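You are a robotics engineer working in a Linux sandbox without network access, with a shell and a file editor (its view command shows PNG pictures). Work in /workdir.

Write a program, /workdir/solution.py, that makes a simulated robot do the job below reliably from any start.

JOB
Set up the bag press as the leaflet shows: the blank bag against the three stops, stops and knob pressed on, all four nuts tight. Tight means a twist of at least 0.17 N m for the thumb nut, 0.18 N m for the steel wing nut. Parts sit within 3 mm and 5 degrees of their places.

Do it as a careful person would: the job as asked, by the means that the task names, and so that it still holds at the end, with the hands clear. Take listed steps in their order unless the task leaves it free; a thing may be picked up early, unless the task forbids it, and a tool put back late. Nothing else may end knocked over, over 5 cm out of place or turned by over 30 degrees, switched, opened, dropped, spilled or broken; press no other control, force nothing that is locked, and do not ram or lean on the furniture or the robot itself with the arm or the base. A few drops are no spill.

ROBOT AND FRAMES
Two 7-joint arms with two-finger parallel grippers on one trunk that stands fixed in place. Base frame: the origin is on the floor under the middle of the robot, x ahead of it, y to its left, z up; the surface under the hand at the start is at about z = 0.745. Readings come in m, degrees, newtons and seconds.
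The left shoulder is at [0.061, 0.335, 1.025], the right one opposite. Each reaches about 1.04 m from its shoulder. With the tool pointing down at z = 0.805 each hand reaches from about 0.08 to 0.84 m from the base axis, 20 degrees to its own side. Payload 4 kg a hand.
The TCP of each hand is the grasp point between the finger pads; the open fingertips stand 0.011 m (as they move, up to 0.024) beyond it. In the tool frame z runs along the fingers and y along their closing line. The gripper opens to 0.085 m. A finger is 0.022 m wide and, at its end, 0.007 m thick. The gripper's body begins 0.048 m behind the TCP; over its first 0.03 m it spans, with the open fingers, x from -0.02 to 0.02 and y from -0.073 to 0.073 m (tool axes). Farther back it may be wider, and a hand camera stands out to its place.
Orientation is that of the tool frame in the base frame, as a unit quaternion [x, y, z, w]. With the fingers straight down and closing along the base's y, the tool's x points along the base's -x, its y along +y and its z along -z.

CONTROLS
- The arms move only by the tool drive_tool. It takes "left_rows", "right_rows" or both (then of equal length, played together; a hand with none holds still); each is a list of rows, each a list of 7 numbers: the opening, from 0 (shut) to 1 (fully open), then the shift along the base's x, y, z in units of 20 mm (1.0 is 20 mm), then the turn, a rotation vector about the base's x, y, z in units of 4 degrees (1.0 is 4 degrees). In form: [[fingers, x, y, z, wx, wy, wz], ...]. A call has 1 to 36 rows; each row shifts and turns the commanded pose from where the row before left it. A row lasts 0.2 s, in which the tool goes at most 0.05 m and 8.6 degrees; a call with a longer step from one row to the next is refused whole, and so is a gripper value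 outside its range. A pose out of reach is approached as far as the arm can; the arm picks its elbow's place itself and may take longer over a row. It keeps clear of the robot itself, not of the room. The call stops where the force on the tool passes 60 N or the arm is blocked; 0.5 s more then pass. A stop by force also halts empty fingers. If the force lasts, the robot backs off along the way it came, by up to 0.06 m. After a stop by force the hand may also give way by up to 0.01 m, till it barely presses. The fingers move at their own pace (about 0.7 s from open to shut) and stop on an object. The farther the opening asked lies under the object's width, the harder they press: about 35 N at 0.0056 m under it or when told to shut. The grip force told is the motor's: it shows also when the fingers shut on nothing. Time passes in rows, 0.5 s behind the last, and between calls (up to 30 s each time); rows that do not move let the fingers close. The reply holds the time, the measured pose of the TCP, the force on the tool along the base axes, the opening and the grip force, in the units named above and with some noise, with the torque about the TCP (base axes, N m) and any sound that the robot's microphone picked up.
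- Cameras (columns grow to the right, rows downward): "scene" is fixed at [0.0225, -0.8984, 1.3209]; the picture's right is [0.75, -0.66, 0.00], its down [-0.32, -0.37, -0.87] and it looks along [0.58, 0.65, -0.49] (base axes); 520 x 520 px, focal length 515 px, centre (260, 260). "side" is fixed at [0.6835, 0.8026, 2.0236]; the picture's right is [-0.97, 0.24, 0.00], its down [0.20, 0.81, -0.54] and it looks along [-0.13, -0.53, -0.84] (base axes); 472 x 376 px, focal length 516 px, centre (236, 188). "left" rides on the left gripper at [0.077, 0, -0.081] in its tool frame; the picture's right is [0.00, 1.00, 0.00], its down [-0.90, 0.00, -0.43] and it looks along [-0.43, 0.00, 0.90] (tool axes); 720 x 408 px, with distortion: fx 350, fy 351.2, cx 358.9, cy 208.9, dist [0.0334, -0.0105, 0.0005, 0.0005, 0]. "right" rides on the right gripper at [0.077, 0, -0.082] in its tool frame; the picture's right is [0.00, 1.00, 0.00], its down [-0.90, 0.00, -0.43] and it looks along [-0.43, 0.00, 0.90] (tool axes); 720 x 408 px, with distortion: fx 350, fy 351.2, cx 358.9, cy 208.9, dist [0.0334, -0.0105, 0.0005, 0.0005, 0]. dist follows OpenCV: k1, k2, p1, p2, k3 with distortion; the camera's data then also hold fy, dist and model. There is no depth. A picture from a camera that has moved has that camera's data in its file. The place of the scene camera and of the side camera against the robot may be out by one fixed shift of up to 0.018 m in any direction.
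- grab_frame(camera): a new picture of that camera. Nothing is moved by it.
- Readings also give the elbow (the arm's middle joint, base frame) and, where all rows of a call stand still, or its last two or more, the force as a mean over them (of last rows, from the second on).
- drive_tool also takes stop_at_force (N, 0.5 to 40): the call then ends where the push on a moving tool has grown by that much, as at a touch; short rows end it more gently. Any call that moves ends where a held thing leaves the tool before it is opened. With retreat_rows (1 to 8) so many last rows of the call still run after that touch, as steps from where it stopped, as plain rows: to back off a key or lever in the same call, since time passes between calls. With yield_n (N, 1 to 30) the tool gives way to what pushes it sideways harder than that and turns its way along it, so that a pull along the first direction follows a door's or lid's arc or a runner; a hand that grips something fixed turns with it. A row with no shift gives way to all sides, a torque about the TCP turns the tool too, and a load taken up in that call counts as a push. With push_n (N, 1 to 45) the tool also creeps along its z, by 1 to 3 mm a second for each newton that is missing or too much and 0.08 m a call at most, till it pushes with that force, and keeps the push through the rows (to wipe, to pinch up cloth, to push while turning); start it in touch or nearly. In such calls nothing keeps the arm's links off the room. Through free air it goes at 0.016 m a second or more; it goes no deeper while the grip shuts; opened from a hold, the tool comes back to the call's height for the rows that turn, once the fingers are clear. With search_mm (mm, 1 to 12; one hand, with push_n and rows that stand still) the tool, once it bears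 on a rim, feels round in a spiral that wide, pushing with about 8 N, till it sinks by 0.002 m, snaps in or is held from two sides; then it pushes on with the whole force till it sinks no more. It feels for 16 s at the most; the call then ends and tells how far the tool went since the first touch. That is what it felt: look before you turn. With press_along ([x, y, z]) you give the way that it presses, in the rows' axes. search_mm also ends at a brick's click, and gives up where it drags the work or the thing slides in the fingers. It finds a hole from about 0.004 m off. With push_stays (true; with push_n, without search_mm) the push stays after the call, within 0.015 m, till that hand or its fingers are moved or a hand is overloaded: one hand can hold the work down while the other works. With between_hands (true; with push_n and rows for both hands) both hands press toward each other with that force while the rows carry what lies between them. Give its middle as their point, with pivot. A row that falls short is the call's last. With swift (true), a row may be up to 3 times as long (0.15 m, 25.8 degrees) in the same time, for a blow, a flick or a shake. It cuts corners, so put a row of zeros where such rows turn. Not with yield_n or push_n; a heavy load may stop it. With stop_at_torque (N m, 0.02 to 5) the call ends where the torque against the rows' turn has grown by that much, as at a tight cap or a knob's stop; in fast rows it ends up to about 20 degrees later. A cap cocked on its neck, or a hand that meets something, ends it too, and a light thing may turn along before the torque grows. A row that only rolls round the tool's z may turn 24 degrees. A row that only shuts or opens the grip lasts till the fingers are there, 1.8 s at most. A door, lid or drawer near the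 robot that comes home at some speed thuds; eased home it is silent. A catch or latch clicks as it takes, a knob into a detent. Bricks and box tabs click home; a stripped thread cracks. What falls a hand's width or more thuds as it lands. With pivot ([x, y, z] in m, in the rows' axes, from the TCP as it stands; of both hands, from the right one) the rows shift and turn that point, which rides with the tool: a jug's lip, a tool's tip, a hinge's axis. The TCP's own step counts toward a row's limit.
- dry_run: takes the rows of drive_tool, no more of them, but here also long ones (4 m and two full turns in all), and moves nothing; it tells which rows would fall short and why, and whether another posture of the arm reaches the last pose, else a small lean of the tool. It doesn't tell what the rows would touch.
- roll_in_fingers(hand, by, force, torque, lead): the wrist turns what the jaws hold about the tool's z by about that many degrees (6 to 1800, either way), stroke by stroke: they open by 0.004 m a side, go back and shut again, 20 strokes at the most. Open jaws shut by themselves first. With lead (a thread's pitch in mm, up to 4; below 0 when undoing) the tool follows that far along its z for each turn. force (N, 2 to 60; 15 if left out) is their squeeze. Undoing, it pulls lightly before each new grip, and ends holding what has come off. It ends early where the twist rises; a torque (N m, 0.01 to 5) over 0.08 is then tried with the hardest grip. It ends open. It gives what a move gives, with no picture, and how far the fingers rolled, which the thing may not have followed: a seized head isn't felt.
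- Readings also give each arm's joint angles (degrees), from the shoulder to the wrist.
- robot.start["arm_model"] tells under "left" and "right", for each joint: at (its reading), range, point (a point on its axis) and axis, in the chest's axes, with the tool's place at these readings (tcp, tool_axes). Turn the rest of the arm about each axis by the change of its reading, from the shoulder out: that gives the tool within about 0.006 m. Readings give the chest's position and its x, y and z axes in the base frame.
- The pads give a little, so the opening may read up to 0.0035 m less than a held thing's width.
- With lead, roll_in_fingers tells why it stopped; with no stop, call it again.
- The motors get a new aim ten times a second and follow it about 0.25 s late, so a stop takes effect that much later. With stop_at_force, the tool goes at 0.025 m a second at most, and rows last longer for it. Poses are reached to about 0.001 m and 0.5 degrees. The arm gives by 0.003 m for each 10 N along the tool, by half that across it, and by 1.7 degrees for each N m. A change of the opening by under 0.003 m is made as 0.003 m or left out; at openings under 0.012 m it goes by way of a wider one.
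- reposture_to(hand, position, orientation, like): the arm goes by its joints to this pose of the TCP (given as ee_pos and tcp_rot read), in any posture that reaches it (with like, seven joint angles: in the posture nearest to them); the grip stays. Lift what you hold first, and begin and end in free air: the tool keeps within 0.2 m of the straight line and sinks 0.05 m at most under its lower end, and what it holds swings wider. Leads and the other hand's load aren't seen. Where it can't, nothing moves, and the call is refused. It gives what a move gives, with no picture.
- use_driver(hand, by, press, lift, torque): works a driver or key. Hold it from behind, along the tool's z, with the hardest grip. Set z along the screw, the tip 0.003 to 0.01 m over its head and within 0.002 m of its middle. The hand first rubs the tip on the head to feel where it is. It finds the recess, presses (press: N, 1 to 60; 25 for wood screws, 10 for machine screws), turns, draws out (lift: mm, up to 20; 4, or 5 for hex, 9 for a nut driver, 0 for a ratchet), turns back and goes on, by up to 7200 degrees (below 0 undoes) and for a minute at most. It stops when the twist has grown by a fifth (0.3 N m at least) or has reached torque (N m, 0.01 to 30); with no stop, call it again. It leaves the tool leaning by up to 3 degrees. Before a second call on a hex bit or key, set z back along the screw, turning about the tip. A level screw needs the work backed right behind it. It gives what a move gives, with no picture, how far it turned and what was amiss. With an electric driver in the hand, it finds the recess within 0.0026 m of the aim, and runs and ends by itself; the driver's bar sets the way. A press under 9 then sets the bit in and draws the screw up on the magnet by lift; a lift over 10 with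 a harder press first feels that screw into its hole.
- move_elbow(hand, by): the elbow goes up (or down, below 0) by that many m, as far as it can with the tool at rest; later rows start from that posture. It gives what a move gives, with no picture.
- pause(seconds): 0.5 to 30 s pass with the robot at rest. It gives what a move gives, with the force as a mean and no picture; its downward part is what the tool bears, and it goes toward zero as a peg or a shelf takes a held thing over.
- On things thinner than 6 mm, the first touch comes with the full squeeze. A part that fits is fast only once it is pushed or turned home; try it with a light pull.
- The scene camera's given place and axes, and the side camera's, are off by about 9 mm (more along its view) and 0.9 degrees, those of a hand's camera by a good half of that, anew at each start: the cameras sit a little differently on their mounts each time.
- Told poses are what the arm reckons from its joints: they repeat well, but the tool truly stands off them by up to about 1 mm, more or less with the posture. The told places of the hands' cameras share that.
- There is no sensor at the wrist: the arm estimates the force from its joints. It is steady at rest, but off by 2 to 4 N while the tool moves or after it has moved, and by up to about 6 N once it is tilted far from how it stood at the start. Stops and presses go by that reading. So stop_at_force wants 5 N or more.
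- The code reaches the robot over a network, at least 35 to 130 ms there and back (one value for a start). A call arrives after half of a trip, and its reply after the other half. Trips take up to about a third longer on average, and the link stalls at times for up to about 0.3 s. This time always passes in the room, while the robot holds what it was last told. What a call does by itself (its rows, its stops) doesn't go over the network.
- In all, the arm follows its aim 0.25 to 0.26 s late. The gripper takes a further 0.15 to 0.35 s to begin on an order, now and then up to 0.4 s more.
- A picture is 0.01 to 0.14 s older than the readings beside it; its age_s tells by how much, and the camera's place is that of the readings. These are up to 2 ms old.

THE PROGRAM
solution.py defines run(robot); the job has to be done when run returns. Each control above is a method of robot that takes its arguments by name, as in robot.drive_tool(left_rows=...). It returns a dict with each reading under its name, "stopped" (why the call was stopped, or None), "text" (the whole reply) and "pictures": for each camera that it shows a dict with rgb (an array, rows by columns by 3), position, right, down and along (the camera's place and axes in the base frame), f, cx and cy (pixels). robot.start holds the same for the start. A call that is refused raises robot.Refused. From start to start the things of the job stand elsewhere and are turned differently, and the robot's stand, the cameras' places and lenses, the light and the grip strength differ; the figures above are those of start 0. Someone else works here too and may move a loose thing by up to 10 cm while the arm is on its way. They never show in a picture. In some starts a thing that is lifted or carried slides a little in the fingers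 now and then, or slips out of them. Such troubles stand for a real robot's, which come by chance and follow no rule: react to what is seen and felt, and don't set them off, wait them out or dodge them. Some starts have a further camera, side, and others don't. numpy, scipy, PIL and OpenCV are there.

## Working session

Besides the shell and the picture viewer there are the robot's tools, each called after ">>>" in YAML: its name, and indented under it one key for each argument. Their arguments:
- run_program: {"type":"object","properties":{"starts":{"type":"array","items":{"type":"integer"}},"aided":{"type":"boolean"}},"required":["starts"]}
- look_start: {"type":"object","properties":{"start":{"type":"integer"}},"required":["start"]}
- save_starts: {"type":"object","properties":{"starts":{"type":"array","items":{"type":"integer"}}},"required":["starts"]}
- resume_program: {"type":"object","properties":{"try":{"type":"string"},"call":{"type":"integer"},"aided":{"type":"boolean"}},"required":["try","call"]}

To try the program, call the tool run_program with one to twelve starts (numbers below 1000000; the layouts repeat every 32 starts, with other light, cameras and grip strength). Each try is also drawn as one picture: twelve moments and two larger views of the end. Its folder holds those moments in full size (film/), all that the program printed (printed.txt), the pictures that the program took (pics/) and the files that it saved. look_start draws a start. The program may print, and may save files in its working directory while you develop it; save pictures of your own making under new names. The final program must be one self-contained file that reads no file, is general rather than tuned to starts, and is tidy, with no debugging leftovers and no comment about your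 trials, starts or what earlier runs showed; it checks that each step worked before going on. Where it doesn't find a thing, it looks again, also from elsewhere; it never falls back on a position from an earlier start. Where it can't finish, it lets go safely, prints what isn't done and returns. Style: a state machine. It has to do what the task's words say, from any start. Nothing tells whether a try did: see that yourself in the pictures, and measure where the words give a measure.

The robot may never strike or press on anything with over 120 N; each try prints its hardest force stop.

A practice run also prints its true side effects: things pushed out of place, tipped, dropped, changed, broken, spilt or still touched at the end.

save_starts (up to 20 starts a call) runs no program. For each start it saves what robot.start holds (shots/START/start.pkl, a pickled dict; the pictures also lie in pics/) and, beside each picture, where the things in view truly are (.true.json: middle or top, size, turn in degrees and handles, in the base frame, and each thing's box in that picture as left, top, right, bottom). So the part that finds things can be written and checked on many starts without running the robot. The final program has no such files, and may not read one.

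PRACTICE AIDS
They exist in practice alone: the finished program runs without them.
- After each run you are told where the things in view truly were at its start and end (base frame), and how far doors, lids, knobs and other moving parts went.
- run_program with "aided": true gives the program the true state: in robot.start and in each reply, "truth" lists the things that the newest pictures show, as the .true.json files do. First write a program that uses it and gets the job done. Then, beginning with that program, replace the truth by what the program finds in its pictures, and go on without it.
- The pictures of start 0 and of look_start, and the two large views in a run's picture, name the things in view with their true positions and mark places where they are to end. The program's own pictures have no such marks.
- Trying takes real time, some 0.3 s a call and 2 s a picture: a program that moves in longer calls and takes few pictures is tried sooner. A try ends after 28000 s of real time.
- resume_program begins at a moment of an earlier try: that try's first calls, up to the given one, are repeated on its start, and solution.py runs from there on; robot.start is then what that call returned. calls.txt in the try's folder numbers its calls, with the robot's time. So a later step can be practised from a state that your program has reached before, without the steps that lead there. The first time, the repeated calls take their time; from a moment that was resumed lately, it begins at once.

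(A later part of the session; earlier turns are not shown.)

```bash
cd /workdir && ls && cat build.py py && wc src/*.py
```

```text
__pycache__
build.py
dev.py
exp
lib.py
meas.py
pics
py
runs
shots
solution.py
src
start0
tmp
import glob,sys
s=''.join(open(f).read() for f in sorted(glob.glob('/workdir/src/*.py')))
open('/workdir/lib.py','w').write(s)
if len(sys.argv)>1: s+='\n\n'+open(sys.argv[1]).read()
open('/workdir/solution.py','w').write(s)
#!/bin/bash
rm -f /workdir/tmp/a.png
PYTHONPATH=$PYTHONPATH:/workdir:/workdir/src OMP_NUM_THREADS=1 OPENBLAS_NUM_THREADS=1 exec python3 "$@"
  325  1755 14100 src/a_geom.py
   90   794  4802 src/b_shapes.py
  111   520  4920 src/c_arm.py
  106   782  6469 src/d_calib.py
  632  3851 30291 total
```

```bash
cd /workdir && cat src/a_geom.py src/b_shapes.py
```

```text
"""Sets up the bag press as its leaflet shows.

The program is a state machine.  Every state does one thing, checks the outcome
in the hand cameras' pictures or by touch, and names the state that follows.
Lengths are in metres and angles in degrees, unless a name says otherwise.
"""
import functools
import itertools

import cv2
import numpy as np
from scipy import sparse
from scipy.sparse.csgraph import connected_components
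from scipy.sparse.linalg import spsolve
from scipy.spatial import ConvexHull
from scipy.spatial.distance import cdist
from scipy.spatial.transform import Rotation

MM = 1e-3
X, Y, Z = np.eye(3)


# ---------------------------------------------------------------- poses

def unit(v):
    return v / np.maximum(np.linalg.norm(v, axis=-1, keepdims=True), 1e-12)


def turn(axis, degrees):
    return Rotation.from_rotvec(np.radians(degrees) * np.asarray(axis, float)).as_matrix()


def rotation_vector(matrix):
    return Rotation.from_matrix(matrix).as_rotvec(degrees=True)


def wrap(degrees, period=360.0):
    return (degrees + period / 2) % period - period / 2


def heading(v):
    return float(np.degrees(np.arctan2(v[1], v[0])))


def angle_between(a, b):
    return float(np.degrees(np.arccos(np.clip(unit(a) @ unit(b), -1, 1))))


class Pose:
    """A rigid motion; `a @ b` chains two of them and `a(points)` maps points."""

    def __init__(self, p=(0, 0, 0), R=np.eye(3)):
        self.p, self.R = np.array(p, float), np.array(R, float)

    def __matmul__(self, other):
        return Pose(self(other.p), self.R @ other.R)

    def __call__(self, points):
        return np.asarray(points, float) @ self.R.T + self.p

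    @property
    def inv(self):
        return Pose(-self.p @ self.R, self.R.T)

    @property
    def yaw(self):
        return heading(self.R[:, 0])

    @property
    def tilt(self):
        return angle_between(self.R[:, 2], Z)

    def shifted(self, by):
        return Pose(self.p + by, self.R)

    def raised(self, by):
        return self.shifted(by * Z)

    def turned(self, R, about):
        return Pose(about + R @ (self.p - about), R @ self.R)


def placed(x=0.0, y=0.0, z=0.0, yaw=0.0):
    return Pose((x, y, z), turn(Z, yaw))


# ---------------------------------------------------------------- shapes

def box(x0, x1, y0, y1, z0, z1):
    return np.array(list(itertools.product((x0, x1), (y0, y1), (z0, z1))), float)


def lathe(profile, at=(0, 0), sides=24, axes=(0, 1, 2)):
    """Corners of a turned body; the profile lists (radius, height)."""
    a = np.arange(sides) * 2 * np.pi / sides
    points = np.zeros((len(profile) * sides, 3))
    points[:, axes] = np.vstack([np.c_[at[0] + r * np.cos(a), at[1] + r * np.sin(a), np.full(sides, h)]
                                 for r, h in profile])
    return points


def slab(outline, y0, y1):
    """Corners of a plate whose outline is drawn in x and z."""
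    return np.array([(x, y, z) for x, z in outline for y in (y0, y1)], float)


def disc(centre, normal, radius):
    return np.array(centre, float) * MM, np.array(normal, float), radius * MM


class Shape:
    """A union of convex pieces (corners in mm) with round marks, such as holes, on its faces."""

    def __init__(self, pieces, marks=(), step=1.5):
        self.pieces = [np.asarray(p) * MM for p in pieces]
        self.corners = np.vstack(self.pieces)
        self.centre = (self.corners.min(0) + self.corners.max(0)) / 2
        self.radius = np.linalg.norm(self.corners - self.centre, axis=1).max()
        hulls = [ConvexHull(p) for p in self.pieces]
        self.planes = [np.unique(h.equations.round(7), axis=0) for h in hulls]
        rows = [row for h in hulls for row in self._creases(h, step * MM)]
        rows = np.array(rows)
        rows = rows[self._is_crease(rows[:, :3], rows[:, 3:6], rows[:, 6:9])]
        rings = [row for mark in marks for row in self._ring(*mark)]
        self.is_mark = np.arange(len(rows) + len(rings)) >= len(rows)
        rows = np.vstack([rows] + rings)
        self.points, self.tangents, self.n1, self.n2 = (rows[:, i:i + 3] for i in (0, 3, 6, 9))
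        self.weights = rows[:, 12] / (step * MM)
        self.smooth = ((self.n1 * self.n2).sum(1) > np.cos(np.radians(35))) & ~self.is_mark

    @staticmethod
    def _creases(hull, step):
        for i, (face, neighbours) in enumerate(zip(hull.simplices, hull.neighbors)):
            for k, j in enumerate(neighbours):
                n1, n2 = hull.equations[i, :3], hull.equations[j, :3]
                if j > i and n1 @ n2 < 0.9999:
                    a, b = hull.points[np.delete(face, k)]
                    length = np.linalg.norm(b - a)
                    count = max(1, round(length / step))
                    for s in (np.arange(count) + 0.5) / count:
                        yield np.r_[a + s * (b - a), (b - a) / length, n1, n2, length / count]

    def _is_crease(self, points, tangents, normals):
        """Drops edges that are buried, or are mere seams between two pieces."""
        across = np.cross(tangents, normals)
        filled = np.zeros(len(points))
        for a in np.radians(np.arange(7.5, 360, 15)):
            filled += self.contains(points + 0.1 * MM * (np.cos(a) * normals + np.sin(a) * across))
        owners = sum((points @ p[:, :3].T + p[:, 3]).max(1) < 0.02 * MM for p in self.planes)
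        return (owners == 1) | ((filled != 12) & (filled != 24))

    @staticmethod
    def _ring(centre, normal, radius):
        u = unit(np.cross(normal, (0.6, 0.7, 0.4)))
        v = np.cross(normal, u)
        for a in np.arange(16) * np.pi / 8:
            out = np.cos(a) * u + np.sin(a) * v
            yield np.r_[centre + radius * out, np.cross(normal, out), normal, normal, 1.5 * MM]

    def contains(self, points, margin=0.0):
        inside = np.zeros(len(points), bool)
        for p in self.planes:
            inside |= (points @ p[:, :3].T + p[:, 3]).max(1) < margin
        return inside

    def hides(self, points, eye, margin=-0.05 * MM):
        """Which of the points this shape hides from the eye (both in its own frame)."""
        hidden = np.zeros(len(points), bool)
        for p in self.planes:
            here = points @ p[:, :3].T + p[:, 3] - margin
            rate = p[:, :3] @ eye + p[:, 3] - margin - here
            t = -here / np.where(np.abs(rate) < 1e-12, 1e-12, rate)
            enter = np.where(rate < 0, t, 0).max(1)
            leave = np.where(rate >= 0, t, 1).min(1)
            hidden |= np.maximum(enter, 0) < np.minimum(leave, 1)
        return hidden

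    def visible(self, eye):
        """Indices of the edge points that show as edges from the eye."""
        sight = unit(eye - self.points)
        a, b = (sight * self.n1).sum(1), (sight * self.n2).sum(1)
        shown = np.flatnonzero(np.where(self.smooth, a * b < 0, np.maximum(a, b) > np.where(self.is_mark, 0.3, 0.02)))
        return shown[~self.hides(self.points[shown], eye)]


# ---------------------------------------------------------------- pictures

class View:
    """A picture with its camera; `mount` corrects the camera's told place."""

    def __init__(self, picture, mount=Pose()):
        axes = np.array([picture["right"], picture["down"], picture["along"]], float).T
        self.told = Pose(picture["position"], Rotation.from_matrix(axes).as_matrix())
        self.pose = self.told @ mount
        self.rgb = np.ascontiguousarray(picture["rgb"])
        self.focal = np.array([picture["f"], picture.get("fy", picture["f"])])
        self.middle = np.array([picture["cx"], picture["cy"]])
        self.dist = np.array(picture.get("dist", np.zeros(5)), float)
        self.size = np.array(self.rgb.shape[1::-1])
        self.smooth = cv2.GaussianBlur(self.rgb.astype(np.float32), (0, 0), 0.7)
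        self.blockers = []

    def project(self, points):
        local = (np.asarray(points, float) - self.pose.p) @ self.pose.R
        depth = np.maximum(local[..., 2], 1e-3)
        x, y = np.clip(local[..., 0] / depth, -2, 2), np.clip(local[..., 1] / depth, -2, 2)
        k1, k2, p1, p2, _ = self.dist
        r2 = np.minimum(x * x + y * y, 3)
        gain = 1 + k1 * r2 + k2 * r2 * r2
        return np.stack([x * gain + 2 * p1 * x * y + p2 * (r2 + 2 * x * x),
                         y * gain + 2 * p2 * x * y + p1 * (r2 + 2 * y * y)], -1) * self.focal + self.middle

    def normalised(self, pixels):
        K = np.array([[self.focal[0], 0, self.middle[0]], [0, self.focal[1], self.middle[1]], [0, 0, 1]])
        return cv2.undistortPoints(np.array(pixels, float).reshape(-1, 1, 2), K, self.dist).reshape(-1, 2)

    def on_level(self, pixels, z):
        n = self.normalised(pixels)
        rays = np.c_[n, np.ones(len(n))] @ self.pose.R.T
        return self.pose.p + rays * ((z - self.pose.p[2]) / np.minimum(rays[:, 2], -1e-3))[:, None]

    def within(self, pixels, border=3):
        return ((pixels > border) & (pixels < self.size - 1 - border)).all(-1)

    def sees(self, points, border=3):
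        """Which points lie in the picture and behind none of the known things in the way."""
        seen = self.within(self.project(points), border)
        for shape, pose, margin in self.blockers:
            back = pose.inv
            seen &= ~shape.hides(back(points), back(self.pose.p), margin)
        return seen

    def open_area(self):
        """The pixels that no known thing in the way covers."""
        covered = np.zeros(self.size[::-1], np.uint8)
        for shape, pose, _ in self.blockers:
            covered |= self.silhouette(shape, pose)
        return 1 - cv2.dilate(covered, np.ones((7, 7), np.uint8))

    def sample(self, pixels, image=None):
        pixels = pixels.astype(np.float32)
        return cv2.remap(self.smooth if image is None else image, pixels[..., 0], pixels[..., 1],
                         cv2.INTER_LINEAR, borderMode=cv2.BORDER_REPLICATE)

    def silhouette(self, shape, pose, origin=(0, 0), size=None):
        mask = np.zeros((self.size if size is None else size)[::-1], np.uint8)
        for piece in shape.pieces:
            pixels = np.round((self.project(pose(piece)) - origin) * 8).astype(np.int32)
            cv2.fillConvexPoly(mask, cv2.convexHull(pixels), 1, cv2.LINE_8, 3)
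        return mask


# ---------------------------------------------------------------- fitting shapes to edges

EDGE_CONTRAST = 0.06


def shown_edges(view, shape, pose):
    """The shape's visible edge points: indices, places, pixels and normals in the picture."""
    index = shape.visible(pose.inv(view.pose.p))
    index = index[view.sees(pose(shape.points[index]))]
    points = pose(shape.points[index])
    pixels = view.project(points)
    along = unit(view.project(points + 0.1 * MM * shape.tangents[index] @ pose.R.T) - pixels)
    return index, points, pixels, along[:, ::-1] * (1, -1)


def edge_offsets(view, pixels, normals, reach):
    """Looks across each expected edge: how far off the real one lies, and its contrast."""
    steps = np.arange(-reach - 1.5, reach + 1.6, 0.5)
    line = pixels[:, None] + steps[:, None] * normals[:, None]
    along = (normals[:, ::-1] * (1, -1))[:, None]
    profile = sum(view.sample(line + k * along) for k in (-1, 0, 1)) / 3
    slope = np.linalg.norm(profile[:, 2:] - profile[:, :-2], axis=2) / np.sqrt(3)
    slope /= profile.mean((1, 2))[:, None] + 20
    steps = steps[2:-2]
    before, mid, after = slope[:, :-2], slope[:, 1:-1], slope[:, 2:]
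    merit = mid / (mid + EDGE_CONTRAST) * np.exp(-0.5 * (steps / reach) ** 2) * ((mid >= before) & (mid > after))
    row, best = np.arange(len(mid)), merit.argmax(1)
    before, mid, after = before[row, best], mid[row, best], after[row, best]
    fine = 0.25 * (after - before) / np.maximum(2 * mid - before - after, 1e-6)
    return steps[best] + np.clip(fine, -0.25, 0.25), mid * (merit[row, best] > 0)


def edge_score(views, shape, pose):
    """The share of the shape's visible edges that the pictures bear out, from 0 to 1."""
    good = total = 0.0
    for view in views:
        index, _, pixels, normals = shown_edges(view, shape, pose)
        if len(index):
            offset, contrast = edge_offsets(view, pixels, normals, 2)
            merit = contrast ** 2 / (contrast ** 2 + (0.5 * EDGE_CONTRAST) ** 2) * np.exp(-0.5 * (offset / 0.8) ** 2)
            good += merit @ shape.weights[index]
            total += shape.weights[index].sum()
    return good / (total + 3)


def fit(views, shape, pose, slack, reaches=(6, 4, 3, 2, 2), axes=np.eye(3), anchor=None):
    """Moves the shape onto the edges in the pictures.

    `slack` tells how far it may stray from the anchor: mm along the three axes, degrees about them.
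    """
    anchor = anchor or pose
    stiffness = 1 / (np.array(slack, float) * np.r_[[MM] * 3, [np.pi / 180] * 3]) ** 2
    for reach in reaches:
        centre = pose(shape.centre)
        rates, offsets, weights = [], [], []
        for view in views:
            index, points, pixels, normals = shown_edges(view, shape, pose)
            if len(index):
                offset, contrast = edge_offsets(view, pixels, normals, reach)
                rate = np.stack([((view.project(points + 1e-5 * a) - pixels) * normals).sum(1) for a in np.eye(3)], 1) / 1e-5
                rates.append(np.c_[rate @ axes, np.cross(points - centre, rate) @ axes])
                offsets.append(offset)
                weights.append(shape.weights[index] * contrast ** 2 / (contrast ** 2 + EDGE_CONTRAST ** 2))
        if not rates:
            break
        J, offset, weight = np.vstack(rates), np.concatenate(offsets), np.concatenate(weights)
        strayed = np.r_[(centre - anchor(shape.centre)) @ axes, np.radians(rotation_vector(pose.R @ anchor.R.T)) @ axes]
        step = np.zeros(6)
        for scale in reach * np.array([0.7, 0.4, 0.25, 0.25]):
            w = weight / (1 + ((offset - J @ step) / scale) ** 2) ** 2
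            step = np.linalg.solve(J.T @ (J * w[:, None]) + np.diag(stiffness), J.T @ (w * offset) - stiffness * strayed)
        pose = pose.turned(Rotation.from_rotvec(axes @ step[3:]).as_matrix(), centre).shifted(axes @ step[:3])
    return pose


# ---------------------------------------------------------------- the things, measured in mm

def pin(x, y, radius, top, foot=0.0):
    return lathe([(radius, foot), (radius, top - 2.2), (radius - 1.2, top)], (x, y), 16)


def trough(length, width, height, inner_length, inner_width, y=0.0):
    a, b, c, d = length / 2, width / 2, inner_length / 2, inner_width / 2
    return [box(-a, a, y - b, y - d, 0, height), box(-a, a, y + d, y + b, 0, height),
            box(-a, -c, y - d, y + d, 0, height), box(c, a, y - d, y + d, 0, height)]


def bores(places, bottom, top, radius):
    return [disc((x, y, z), normal, radius) for x, y in places for z, normal in ((top, Z), (bottom, -Z))]


# The plate's frame lies in the middle of its top: x to the robot's right, y away from the robot.
STOP_PINS = [(-135, 1.3), (-122, -68.2), (122, -68.2)]
REST_PLACES = [(-83, -103.7), (83, -103.7)]
HINGE_STUDS = [(-118, 122.5), (118, 122.5)]
SLOT_Y = -138
PLATE_THICKNESS = 18 * MM
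PLATE_PINS = ([pin(x, y, 3, 9) for x, y in STOP_PINS]
              + [pin(x + dx, y, 2.5, 14) for x, y in REST_PLACES for dx in (-8, 8)]
              + [pin(x, y + dy, 2.9, top) for x, y in HINGE_STUDS for dy, top in ((0, 40), (17, 28))])
PLATE_BODY = [box(-146, 146, -150.4, 150.4, -18, 0)] + trough(126, 22, 18, 114, 8.6, SLOT_Y)
PLATE_SHAPE = Shape(PLATE_BODY, step=3)
PINS_SHAPE = Shape(PLATE_PINS, step=1)

WING = [(6, 3.9), (14.5, 8.6), (19.7, 18), (17, 23), (10, 21), (5.7, 12)]
BAR_STUDS = [(-55, 8), (55, 8)]
SCREEN_PIN = (0, -85)

STOP_SHAPE = Shape([lathe([(8.9, 0), (8.9, 17.8)])], [disc((0, 0, 0), -Z, 3)])
REST_SHAPE = Shape([box(-16, 16, -8, 8, 0, 22), box(-16, 16, 8, 25, 0, 3)], bores([(-8, 0), (8, 0)], 0, 22, 2.8))
BLOCK_SHAPE = Shape([box(-12, 12, -11.5, 25.5, 0, 21), box(-12, 12, -20.7, -11.5, 0, 10),
                     box(-12, 12, -30.5, -20.7, 0, 21)], bores([(0, 0), (0, 17)], 0, 21, 3.3))
KEEPER_SHAPE = Shape([box(-12, 12, -31, 25, 0, 9)], bores([(0, 0), (0, 17)], 0, 9, 3.3))
THUMB_NUT_SHAPE = Shape([lathe([(11.8, 5.2), (11.8, 16)]), lathe([(6, 0), (6, 5.2)])], bores([(0, 0)], 0, 16, 3.1))
JAW_SHAPE = Shape([box(-12, 12, -26, 14, 0, 8.3), box(-12, 12, 8.6, 14, -8.3, 0)], bores([(0, 0)], 0, 8.3, 3.3))
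WING_NUT_SHAPE = Shape([lathe([(7.5, 0), (7.5, 12)]), slab(WING, -1.7, 1.7), slab([(-x, z) for x, z in WING], -1.7, 1.7)],
                       bores([(0, 0)], 0, 12, 3))
KNOB_SHAPE = Shape([lathe([(10, 12), (12, 14), (12, 23.7), (11.3, 25.3), (9.7, 26)]), lathe([(7, 0), (7, 12)])],
                   [disc((0, 0, 0), -Z, 3)])
BAR_SHAPE = Shape([box(-105, 105, 0, 16, 0, 22), box(-105, 105, -20, 0, 0, 3), box(-105, -101, -20, 0, 3, 12),
                   box(101, 105, -20, 0, 3, 12), lathe([(3, -129), (3, 129)], (8.3, 13.8), 16, (1, 2, 0))]
                  + [pin(x, y, 2.9, 44, 22) for x, y in BAR_STUDS], step=2.5)
SCREEN_SHAPE = Shape(trough(200, 190, 20, 160, 150) + [box(-80, 80, -75, 75, 0, 0.5), pin(*SCREEN_PIN, 3, 29, 20)], step=3)
SQUEEGEE_SHAPE = Shape([box(-56, 56, -9, 9, 26, 66), box(-55, 55, -3, 3, 0, 26)], step=2.5)
HOLDER_SHAPE = Shape(trough(128, 22.5, 17, 116, 8.6), step=2.5)

# The hand, in the tool's frame.
DOWN = np.diag([-1.0, 1.0, -1.0])
FULL_OPENING = 0.085
CAMERA = Pose((0.077, 0, -0.081), np.array([[0, -0.903, -0.43], [1, 0, 0], [0, -0.43, 0.903]]))
SHOULDER = np.array([0.061, 0.335, 1.025])
WRIST_BEHIND = 0.3095
PALM = [(-19, 19, -42, 42, -100, -47), (-38, 38, -38, 38, -330, -98), (35, 101, -15, 15, -122, -80),
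        (-55, -30, -15, 15, -122, -80), (35, 83, -50, 50, -165, -139)]


def fingertip(opening):
    """How far the fingertips stand beyond the TCP."""
    return (np.sqrt(57.2 ** 2 - (opening / MM / 2 - 6.5) ** 2) - 33.0) * MM


def hand_boxes(opening):
    """Boxes (x0, x1, y0, y1, z0, z1) round the hand: pads, their backing, the links, then the rest."""
    g, tip = opening / MM / 2, fingertip(opening) / MM
    half = [(-11, 11, g, g + 6.5, tip - 38, tip), (-10, 10, g + 6.5, g + 13.5, tip - 38, tip - 6.5),
            (-19, 19, g - 2, g + 34, -100, tip - 36), (-14, 14, 0, max(68, g + 34), -100, tip - 62)]
    mirrored = [[b, (b[0], b[1], -b[3], -b[2], b[4], b[5])] for b in half]
    return np.array([b for pair in mirrored for b in pair] + PALM) * MM


@functools.cache
def pad_shape(opening_mm):
    g, tip = opening_mm / 2, fingertip(opening_mm * MM) / MM
    edge = [(11, tip - 37), (11, tip - 5.5), (9.4, tip - 1.6), (5.5, tip)]
    outline = edge + [(-x, z) for x, z in edge]
    return Shape([slab(outline, g, g + 6.3), slab(outline, -g - 6.3, -g)])


@functools.cache
def finger_shape(opening_mm):
    """All of the fingers that the hand's own camera can see."""
    boxes = hand_boxes(opening_mm * MM)[2:6] / MM
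    return Shape([p / MM for p in pad_shape(opening_mm).pieces] + [box(*b) for b in boxes], step=20)
```

```bash
cd /workdir && cat src/c_arm.py src/d_calib.py exp/survey.py; cat dev.py meas.py
```

```text
# ---------------------------------------------------------------- the arms

def tool_rotation(yaw, lean=(0, 0, 0)):
    """The tool pointing down, turned by yaw and then leant by a level rotation vector."""
    return Rotation.from_rotvec(lean, degrees=True).as_matrix() @ turn(Z, yaw) @ DOWN


def yaw_and_lean(R):
    lean = unit(np.cross(-Z, R[:, 2])) * angle_between(-Z, R[:, 2])
    return heading(-Rotation.from_rotvec(lean, degrees=True).inv().apply(R[:, 0])), lean


class Arm:
    """One arm with its gripper and its camera."""

    WIND_RANGE = (-335, 25)

    def __init__(self, robot, side):
        self.robot, self.side = robot, side
        self.mirror = 1 if side == "right" else -1
        self.shoulder = SHOULDER * (1, -self.mirror, 1)
        self.read(robot.start)
        self.aim = self.pose
        self.yaw = yaw_and_lean(self.pose.R)[0]
        self.asked_opening = self.opening
        self.told_camera = self.pose.inv @ View(robot.start["pictures"][side]).told
        self.mount = Pose()
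        self.pads = Pose()

    def read(self, reply):
        value = lambda name: np.array(reply[f"{self.side}_{name}"], float)
        self.reply = reply
        self.pose = Pose(value("ee_pos"), Rotation.from_quat(value("tcp_rot")).as_matrix())
        self.opening, self.force = float(value("opening")), value("contact_force")

    def wind(self, pose, yaw=None):
        """How far the wrist is wound at this pose; without a yaw, the winding that its range allows."""
        bearing = heading(pose.p - WRIST_BEHIND * pose.R[:, 2] - self.shoulder)
        if yaw is not None:
            return self.mirror * (yaw - bearing)
        return (self.mirror * (yaw_and_lean(pose.R)[0] - bearing) - self.WIND_RANGE[0]) % 360 + self.WIND_RANGE[0]

    def course(self, waypoints, pace=0.045, swing=8.0, start=None):
        """Poses from the aim through the waypoints, a row apart, each with its unwrapped yaw."""
        here, yaw = start or (self.aim, self.yaw)
        steps = []
        for there in waypoints:
            lean = yaw_and_lean(here.R)[1]
            new_yaw, new_lean = yaw_and_lean(there.R)
            new_yaw = yaw + wrap(new_yaw - yaw)
            if abs(new_yaw - yaw) > 45 or not -355 < self.wind(there, new_yaw) < 45:
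                new_yaw += 360 * round(self.mirror * (self.wind(there) - self.wind(there, new_yaw)) / 360)
            sweep = np.hypot(new_yaw - yaw, 0) + np.linalg.norm(new_lean - lean)
            count = int(np.ceil(max(np.linalg.norm(there.p - here.p) / pace, sweep / swing, 1e-6)))
            for s in np.arange(1, count + 1) / count:
                part_yaw = yaw + s * (new_yaw - yaw)
                steps.append((Pose(here.p + s * (there.p - here.p), tool_rotation(part_yaw, lean + s * (new_lean - lean))), part_yaw))
            here, yaw = there, new_yaw
        return steps

    def rows(self, start, poses):
        return [[float(np.clip(self.asked_opening / FULL_OPENING, 0, 1)), *((b.p - a.p) / 0.02).tolist(),
                 *(rotation_vector(b.R @ a.R.T) / 4).tolist()] for a, b in zip([start] + poses, poses)]

    def drive(self, rows, **options):
        self.read(self.robot.drive_tool(**{f"{self.side}_rows": rows}, **options))
        return self.reply["stopped"]

    def take_pose_as_aim(self):
        self.yaw += wrap(yaw_and_lean(self.pose.R)[0] - self.yaw)
        self.aim = self.pose

    def move(self, *waypoints, opening=None, pace=0.045, swing=8.0):
        """Goes through the waypoints in free air; tells whether it arrived."""
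        if opening is not None:
            self.asked_opening = opening
        steps = self.course(waypoints, pace, swing)
        for first in range(0, len(steps), 36):
            chunk = steps[first:first + 36]
            if self.drive(self.rows(self.aim, [pose for pose, _ in chunk])):
                self.yaw = min(chunk, key=lambda s: distance(s[0], self.pose))[1]
                self.take_pose_as_aim()
                return False
            self.aim, self.yaw = chunk[-1]
        miss = distance(self.aim, self.pose)
        if miss > 2.5 * MM:
            self.take_pose_as_aim()
        return miss < 4 * MM

    def set_opening(self, opening):
        self.asked_opening = opening
        self.drive(self.rows(self.aim, [self.aim]))

    def picture(self):
        return self.robot.grab_frame(camera=self.side)["pictures"][self.side]

    def view(self, picture, opening=None):
        view = View(picture, self.mount)
        view.hand = view.told @ self.told_camera.inv @ self.pads
        view.blockers = [(finger_shape(round((opening or self.opening) / MM)), view.hand, 0.6 * MM)]
        return view

    def look(self):
        return self.view(self.picture())


def distance(a, b):
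    """One figure for how far two poses lie apart: a degree counts as a millimetre."""
    return np.linalg.norm(a.p - b.p) + np.linalg.norm(rotation_vector(a.R @ b.R.T)) * MM


# ---------------------------------------------------------------- calibrating a hand camera

class Chart:
    """A level patch of the room, seen from straight above: rows run along x, columns along y."""

    def __init__(self, low, high, z, cell):
        self.low, self.z, self.cell = np.array(low[:2], float), z, cell
        self.shape = tuple(np.ceil((np.array(high[:2]) - self.low) / cell).astype(int))

    def points(self, cells):
        """From (column, row) to the room."""
        cells = np.asarray(cells, float)
        return np.concatenate([self.low + cells[..., ::-1] * self.cell, np.full(cells.shape[:-1] + (1,), self.z)], -1)

    def draw(self, view):
        """The picture laid onto the patch, and where it truly covers it."""
        grid = np.stack(np.meshgrid(np.arange(self.shape[1]), np.arange(self.shape[0])), -1).astype(np.float32)
        coarse = view.project(self.points(np.stack(np.meshgrid(*(np.arange(0, n + 8, 8) for n in self.shape[::-1])), -1)))
        pixels = cv2.remap(coarse.astype(np.float32), grid[..., 0] / 8, grid[..., 1] / 8, cv2.INTER_LINEAR)
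        return view.sample(pixels, view.rgb), (view.sample(pixels, view.open_area()) > 0) & view.within(pixels)


def find_pads(arm, pictures, slack):
    """The open finger pads' pose in the camera's own frame; they alone stay sharp in the mean picture."""
    mean = dict(pictures[0], rgb=np.mean([p["rgb"] for p in pictures], 0),
                position=np.zeros(3), right=X, down=Y, along=Z)
    views, shape = [View(mean)], pad_shape(round(arm.opening / MM))
    expected = (arm.told_camera @ arm.mount).inv
    shifts = np.arange(-2, 3) * 4 * MM if slack[0] > 3 else [0]
    tries = [fit(views, shape, expected.shifted((a, b, 0)), slack, (12, 8, 5, 3, 2, 2), anchor=expected)
             for a in shifts for b in shifts]
    best = max(tries, key=lambda pose: edge_score(views, shape, pose))
    return best, edge_score(views, shape, best)


def feature_tracks(views, level):
    """Spots that show in several pictures: for each sighting its picture, its spot and its pixel."""
    found = []
    for view in views:
        reach = view.on_level([(0, 0), (719, 0), (160, 300), (560, 300)], level)
        chart = Chart(np.maximum(reach.min(0), view.pose.p - 0.35), np.minimum(reach.max(0), view.pose.p + 0.35), level, 0.7 * MM)
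        image, covered = chart.draw(view)
        inner = cv2.erode(covered.astype(np.uint8), np.ones((15, 15), np.uint8))
        keys, looks = cv2.SIFT_create(1200, contrastThreshold=0.008).detectAndCompute(cv2.cvtColor(image, cv2.COLOR_RGB2GRAY), inner)
        keep = [i for i, key in enumerate(keys) if 2.5 < key.size < 20]
        found.append((chart.points(np.reshape([keys[i].pt for i in keep], (-1, 2))), looks[keep] if keep else np.zeros((0, 128))))
    links = []
    starts = np.cumsum([0] + [len(places) for places, _ in found])
    for (i, (places, looks)), (j, (others, other_looks)) in itertools.combinations(enumerate(found), 2):
        if min(len(places), len(others)) > 1:
            unlike = cdist(looks, other_looks) + 1e4 * (cdist(places, others) > 0.02)
            best, second = np.partition(unlike, 1, axis=1)[:, :2].T
            links += [(starts[i] + a, starts[j] + unlike[a].argmin()) for a in np.flatnonzero((best < 170) & (best < 0.7 * second))]
    links = np.reshape(links, (-1, 2)).astype(int)
    graph = sparse.coo_matrix((np.ones(len(links)), links.T), shape=(starts[-1],) * 2)
    spot = connected_components(graph, directed=False)[1]
    picture = np.repeat(np.arange(len(views)), np.diff(starts))
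    count = np.bincount(spot)
    distinct = np.bincount(np.unique(np.c_[spot, picture], axis=0)[:, 0])
    keep = ((count > 1) & (count == distinct))[spot]
    places = np.vstack([places for places, _ in found])
    return picture[keep], np.unique(spot[keep], return_inverse=True)[1], places[keep]


def adjust_mount(views, mount, level):
    """Bundle adjustment: the mount under which all pictures agree, and the spots that they share."""
    picture, spot, places = feature_tracks(views, level)
    if len(spot) < 30:
        return mount, np.zeros((0, 3))
    seen = np.vstack([v.normalised(v.project(places[picture == i])) for i, v in enumerate(views) if (picture == i).any()])
    origins = np.array([(v.told @ mount).p for v in views])[picture]
    rotations = np.array([(v.told @ mount).R for v in views])[picture]
    spots = np.stack([np.bincount(spot, places[:, k]) for k in range(3)], 1) / np.bincount(spot)[:, None]
    first_spot = 6 + 6 * len(views)
    columns = np.c_[np.tile(np.arange(6), (len(spot), 1)), 6 + 6 * picture[:, None] + np.arange(6), first_spot + 3 * spot[:, None] + np.arange(3)]
    spread = np.r_[[1.5 * MM] * 3, [0.008] * 3, np.tile([0.4 * MM] * 3 + [0.0006] * 3, len(views)), np.full(spots.size, 0.02)]

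    def misses(u):
        local = np.einsum("nij,ni->nj", rotations, spots[spot] + u[:, 12:] - origins - u[:, 6:9]) - u[:, :3]
        local = Rotation.from_rotvec(-u[:, 3:6] - u[:, 9:12]).apply(local)
        return ((local[:, :2] / local[:, 2:] - seen) * views[0].focal).ravel()

    x = np.zeros(len(spread))
    for scale in (10, 6, 4, 2, 1, 0.7, 0.5, 0.5):
        miss = misses(x[columns])
        slopes = np.stack([(misses(x[columns] + 1e-6 * e) - miss) / 1e-6 for e in np.eye(15)], 1)
        J = sparse.csr_matrix((slopes.ravel(), (np.repeat(np.arange(len(miss)), 15), np.repeat(columns, 2, 0).ravel())), (len(miss), len(x)))
        error = np.linalg.norm(miss.reshape(-1, 2), axis=1)
        weight = np.repeat(1 / (1 + (error / scale) ** 2) ** 2, 2) / 0.3 ** 2
        x -= spsolve((J.T @ sparse.diags(weight) @ J + sparse.diags(spread ** -2.0)).tocsc(), J.T @ (weight * miss) + x / spread ** 2)
    sound = (np.bincount(spot, error > 1) == 0) & (np.bincount(spot) > 2)
    return mount @ Pose(x[:3], Rotation.from_rotvec(x[3:6]).as_matrix()), (spots + x[first_spot:].reshape(-1, 3))[sound]


def calibrate(arm, pictures, level):
    """Finds where the camera truly sits on the hand, and where the pads truly are; returns the shared spots."""
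    pads, score = find_pads(arm, pictures, (6, 6, 6, 0.3, 0.3, 0.5))
    if score > 0.3:
        arm.mount = arm.told_camera.inv @ pads.inv
    arm.mount, spots = adjust_mount([arm.view(p) for p in pictures], arm.mount, level)
    pads, score = find_pads(arm, pictures, (2, 2, 2, 0.01, 0.01, 0.01))
    if score > 0.3:
        arm.pads = Pose((arm.told_camera @ arm.mount @ pads).p)
    return spots
def run(robot):
    import pickle,json,glob
    R,L=Arm(robot,'right'),Arm(robot,'left')
    px,py=None,None
    for t in robot.start['truth']['things'] if isinstance(robot.start['truth'],dict) else robot.start['truth']:
        if t['name']=='flat paper bag': px,py=t['centre'][0]-0.159,t['centre'][1]-0.32
    out={'start':robot.start,'right':[],'left':[]}
    def shot(a,x,y,z,yaw,lean=0):
        ok=a.move(Pose((x,y,z),tool_rotation(yaw,(0,lean,0))))
        if not ok: print('MISS',a.side,x,y,yaw,a.reply['stopped'])
        out[a.side].append((a.picture(),a.pose.p,a.pose.R))
    shot(L,0.40,0.28,1.12,0); shot(R,0.40,-0.22,1.12,0)
    for dx in (-0.16,-0.02,0.12): shot(R,px+dx,py-0.35,0.97,0)
    shot(R,px+0.02,py-0.40,0.97,-90)
    shot(R,px+0.10,py-0.35,0.97,-180,-10); shot(R,px-0.06,py-0.33,0.97,-180,0)
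    shot(R,px,py-0.06,0.97,-180,0)
    R.move(Pose((0.35,-0.5,1.05),tool_rotation(-180)))
    shot(L,px-0.14,py+0.30,1.0,0); shot(L,px+0.04,py+0.33,1.0,0); shot(L,px,py+0.36,1.0,90); shot(L,px+0.09,py+0.33,1.02,180,-10); shot(L,px-0.03,py+0.10,1.0,180)
    pickle.dump(out,open('survey.pkl','wb'))
import numpy as np, cv2, json, glob
from scipy.spatial.transform import Rotation as Rot
DOWN=Rot.from_quat([0,1,0,0])
def load(f):
    c=json.load(open(f.replace('.png','.json'))); c['rgb']=cv2.imread(f)[:,:,::-1].copy(); return c
def Kd(c): return np.array([[c['f'],0,c['cx']],[0,c.get('fy',c['f']),c['cy']],[0,0,1.]]),np.array(c.get('dist',[0]*5),float)
def Rm(c): return np.array([c['right'],c['down'],c['along']],float)
def ray(c,uv):
    K,d=Kd(c); n=cv2.undistortPoints(np.array(uv,float).reshape(-1,1,2),K,d).reshape(-1,2)
    r=np.c_[n,np.ones(len(n))]@Rm(c); return r/np.linalg.norm(r,axis=1)[:,None]
def proj(c,P):
    K,d=Kd(c); X=(np.array(P,float).reshape(-1,3)-c['position'])@Rm(c).T
    return cv2.projectPoints(X,np.zeros(3),np.zeros(3),K,d)[0].reshape(-1,2)
def onz(c,uv,z):
    r=ray(c,uv); p=np.array(c['position']); return p+r*((z-p[2])/r[:,2])[:,None]
def tri(obs):
    A=np.zeros((3,3));b=np.zeros(3)
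    for c,uv in obs:
        r=ray(c,uv)[0]; M=np.eye(3)-np.outer(r,r); A+=M; b+=M@np.array(c['position'])
    return np.linalg.solve(A,b)
class A:
    def __init__(s,robot):
        s.r=robot; s.last=robot.start
    def pose(s,h): return np.array(s.last[h+'_ee_pos']),Rot.from_quat(s.last[h+'_tcp_rot'])
    def go(s,h,p,R,o=1.0,step=0.04,**kw):
        p0,R0=s.pose(h); d=np.array(p)-p0; w=(R*R0.inv()).as_rotvec(degrees=True)
        n=int(max(1,np.ceil(np.linalg.norm(d)/step),np.ceil(np.linalg.norm(w)/8)))
        rows=[[o,*(d/n/0.02),*(w/n/4)]]*n
        rows=[[float(x) for x in r] for r in rows]
        s.last=s.r.drive_tool(**{h+'_rows':rows},**kw)
        p1,R1=s.pose(h)
        print(h,np.round(p1-p,4),np.round((R1*R.inv()).as_rotvec(degrees=True),2),s.last['stopped'],s.last[h+'_contact_force'],s.last[h+'_opening'],s.last[h+'_joint angles'])
def yawR(yaw,tilt=0):
    return Rot.from_euler('z',yaw,degrees=True)*Rot.from_euler('y',tilt,degrees=True)*DOWN
def view(a,h,T,yaw,tilt,d,row=-5):
    R=yawR(yaw,tilt); ang=np.radians(25.5+row)
    dirv=R.apply([-np.sin(ang),0,np.cos(ang)])
    cam=np.array(T)-dirv*d; p=cam-R.apply([0.077,0,-0.081])
    a.go(h,p,R); a.r.grab_frame(camera=h)
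def montage(ims,cols,out,s=1.0):
    ims=[cv2.resize(i,None,fx=s,fy=s,interpolation=cv2.INTER_CUBIC if s>1 else cv2.INTER_AREA) for i in ims]
    H=max(i.shape[0] for i in ims);W=max(i.shape[1] for i in ims)
    ims=[cv2.copyMakeBorder(i,0,H-i.shape[0],0,W-i.shape[1],cv2.BORDER_CONSTANT) for i in ims]
    while len(ims)%cols: ims.append(ims[0]*0)
    cv2.imwrite(out,np.vstack([np.hstack(ims[i:i+cols]) for i in range(0,len(ims),cols)]))
import sys,pickle; sys.path.insert(0,'/workdir'); sys.path.insert(0,'/workdir/src')
from a_geom import *
from dev import montage, load
def baviews(h): 
    V=[View(c) for c in pickle.load(open(f'/workdir/tmp/ba_{h}.pkl','rb'))]
    return V
def draw(view,shape,pose,s=4,pad=10,extra=(),gain=1.0):
    uv=view.project(pose(shape.corners)); lo=np.maximum(uv.min(0)-pad,0).astype(int); hi=np.minimum(uv.max(0)+pad,view.size).astype(int)
    if (hi<=lo+2).any(): return np.zeros((10,10,3),np.uint8)
    if s>20: s=s/max(hi-lo)
    im=cv2.resize(cv2.convertScaleAbs(view.rgb[lo[1]:hi[1],lo[0]:hi[0],::-1],alpha=gain),None,fx=s,fy=s,interpolation=cv2.INTER_CUBIC)
    for sh,po in [(shape,pose)]+list(extra):
      for p in shown_edges(view,sh,po)[2]:
        cv2.circle(im,tuple(np.round(((p-lo+0.5)*s-0.5)*8).astype(int)),8,(255,0,255),-1,cv2.LINE_AA,3)
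    return im
def near(V,shape,pose,n=6,dmax=0.3,vmax=275):
    c=pose(shape.centre); L=[v for v in V if v.within(v.project(c),20) and v.project(c)[1]<vmax and np.linalg.norm(v.pose.p-c)<dmax]
    return sorted(L,key=lambda v:np.linalg.norm(v.pose.p-c))[:n]
def tune(build,th,insts,slack=(5,5,5,.01,.01,5),passes=3,fixed=(),rng=(1.5,0.7,0.4)):
    th=dict(th)
    for it in range(passes):
        sh=build(**th)
        insts=[(V,fit(V,sh,p,slack,(8,6,4,3,2,2) if it==0 else (3,2,2))) for V,p in insts]
        for k in th:
            if k in fixed: continue
            ds=np.linspace(-1,1,9)*min(rng[min(it,len(rng)-1)],max(0.4*abs(th[k]),0.3)); sc=[]
            for d in ds:
                s=build(**{**th,k:th[k]+d}); sc.append(sum(edge_score(V,s,p) for V,p in insts))
            th[k]=round(th[k]+ds[np.argmax(sc)],2)
    sh=build(**th)
    insts=[(V,fit(V,sh,p,slack,(2,2))) for V,p in insts]
    print({k:float(v) for k,v in th.items()})
    for V,p in insts: print('  ',len(V),np.round(p.p,4),round(p.yaw,2),round(p.tilt,2),round(edge_score(V,sh,p),3))
    return sh,insts
def ortho(v,frame,x0,x1,y0,y1,res=0.25,grid=10,gain=1.0):
    """picture of the plane z=0 of frame; columns = x, rows = -y (mm)"""
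    gx,gy=np.meshgrid(np.arange(x0,x1,res),np.arange(y1,y0,-res))
    uv=v.project(frame(np.stack([gx,gy,gx*0],-1)*MM)).astype(np.float32)
    im=cv2.convertScaleAbs(cv2.remap(v.rgb[:,:,::-1],uv[...,0],uv[...,1],cv2.INTER_CUBIC),alpha=gain)
    for x in range(int(np.ceil(x0/grid))*grid,int(x1),grid):
        c=int(round((x-x0)/res)); im[::4,c]=(0,255,255); cv2.putText(im,str(x),(c+1,10),0,0.35,(0,0,255))
    for y in range(int(np.ceil(y0/grid+.01))*grid,int(y1),grid):
        c=int(round((y1-y)/res)); im[c,::4]=(0,255,255); cv2.putText(im,str(y),(0,c-1),0,0.35,(0,0,255))
    return im
```

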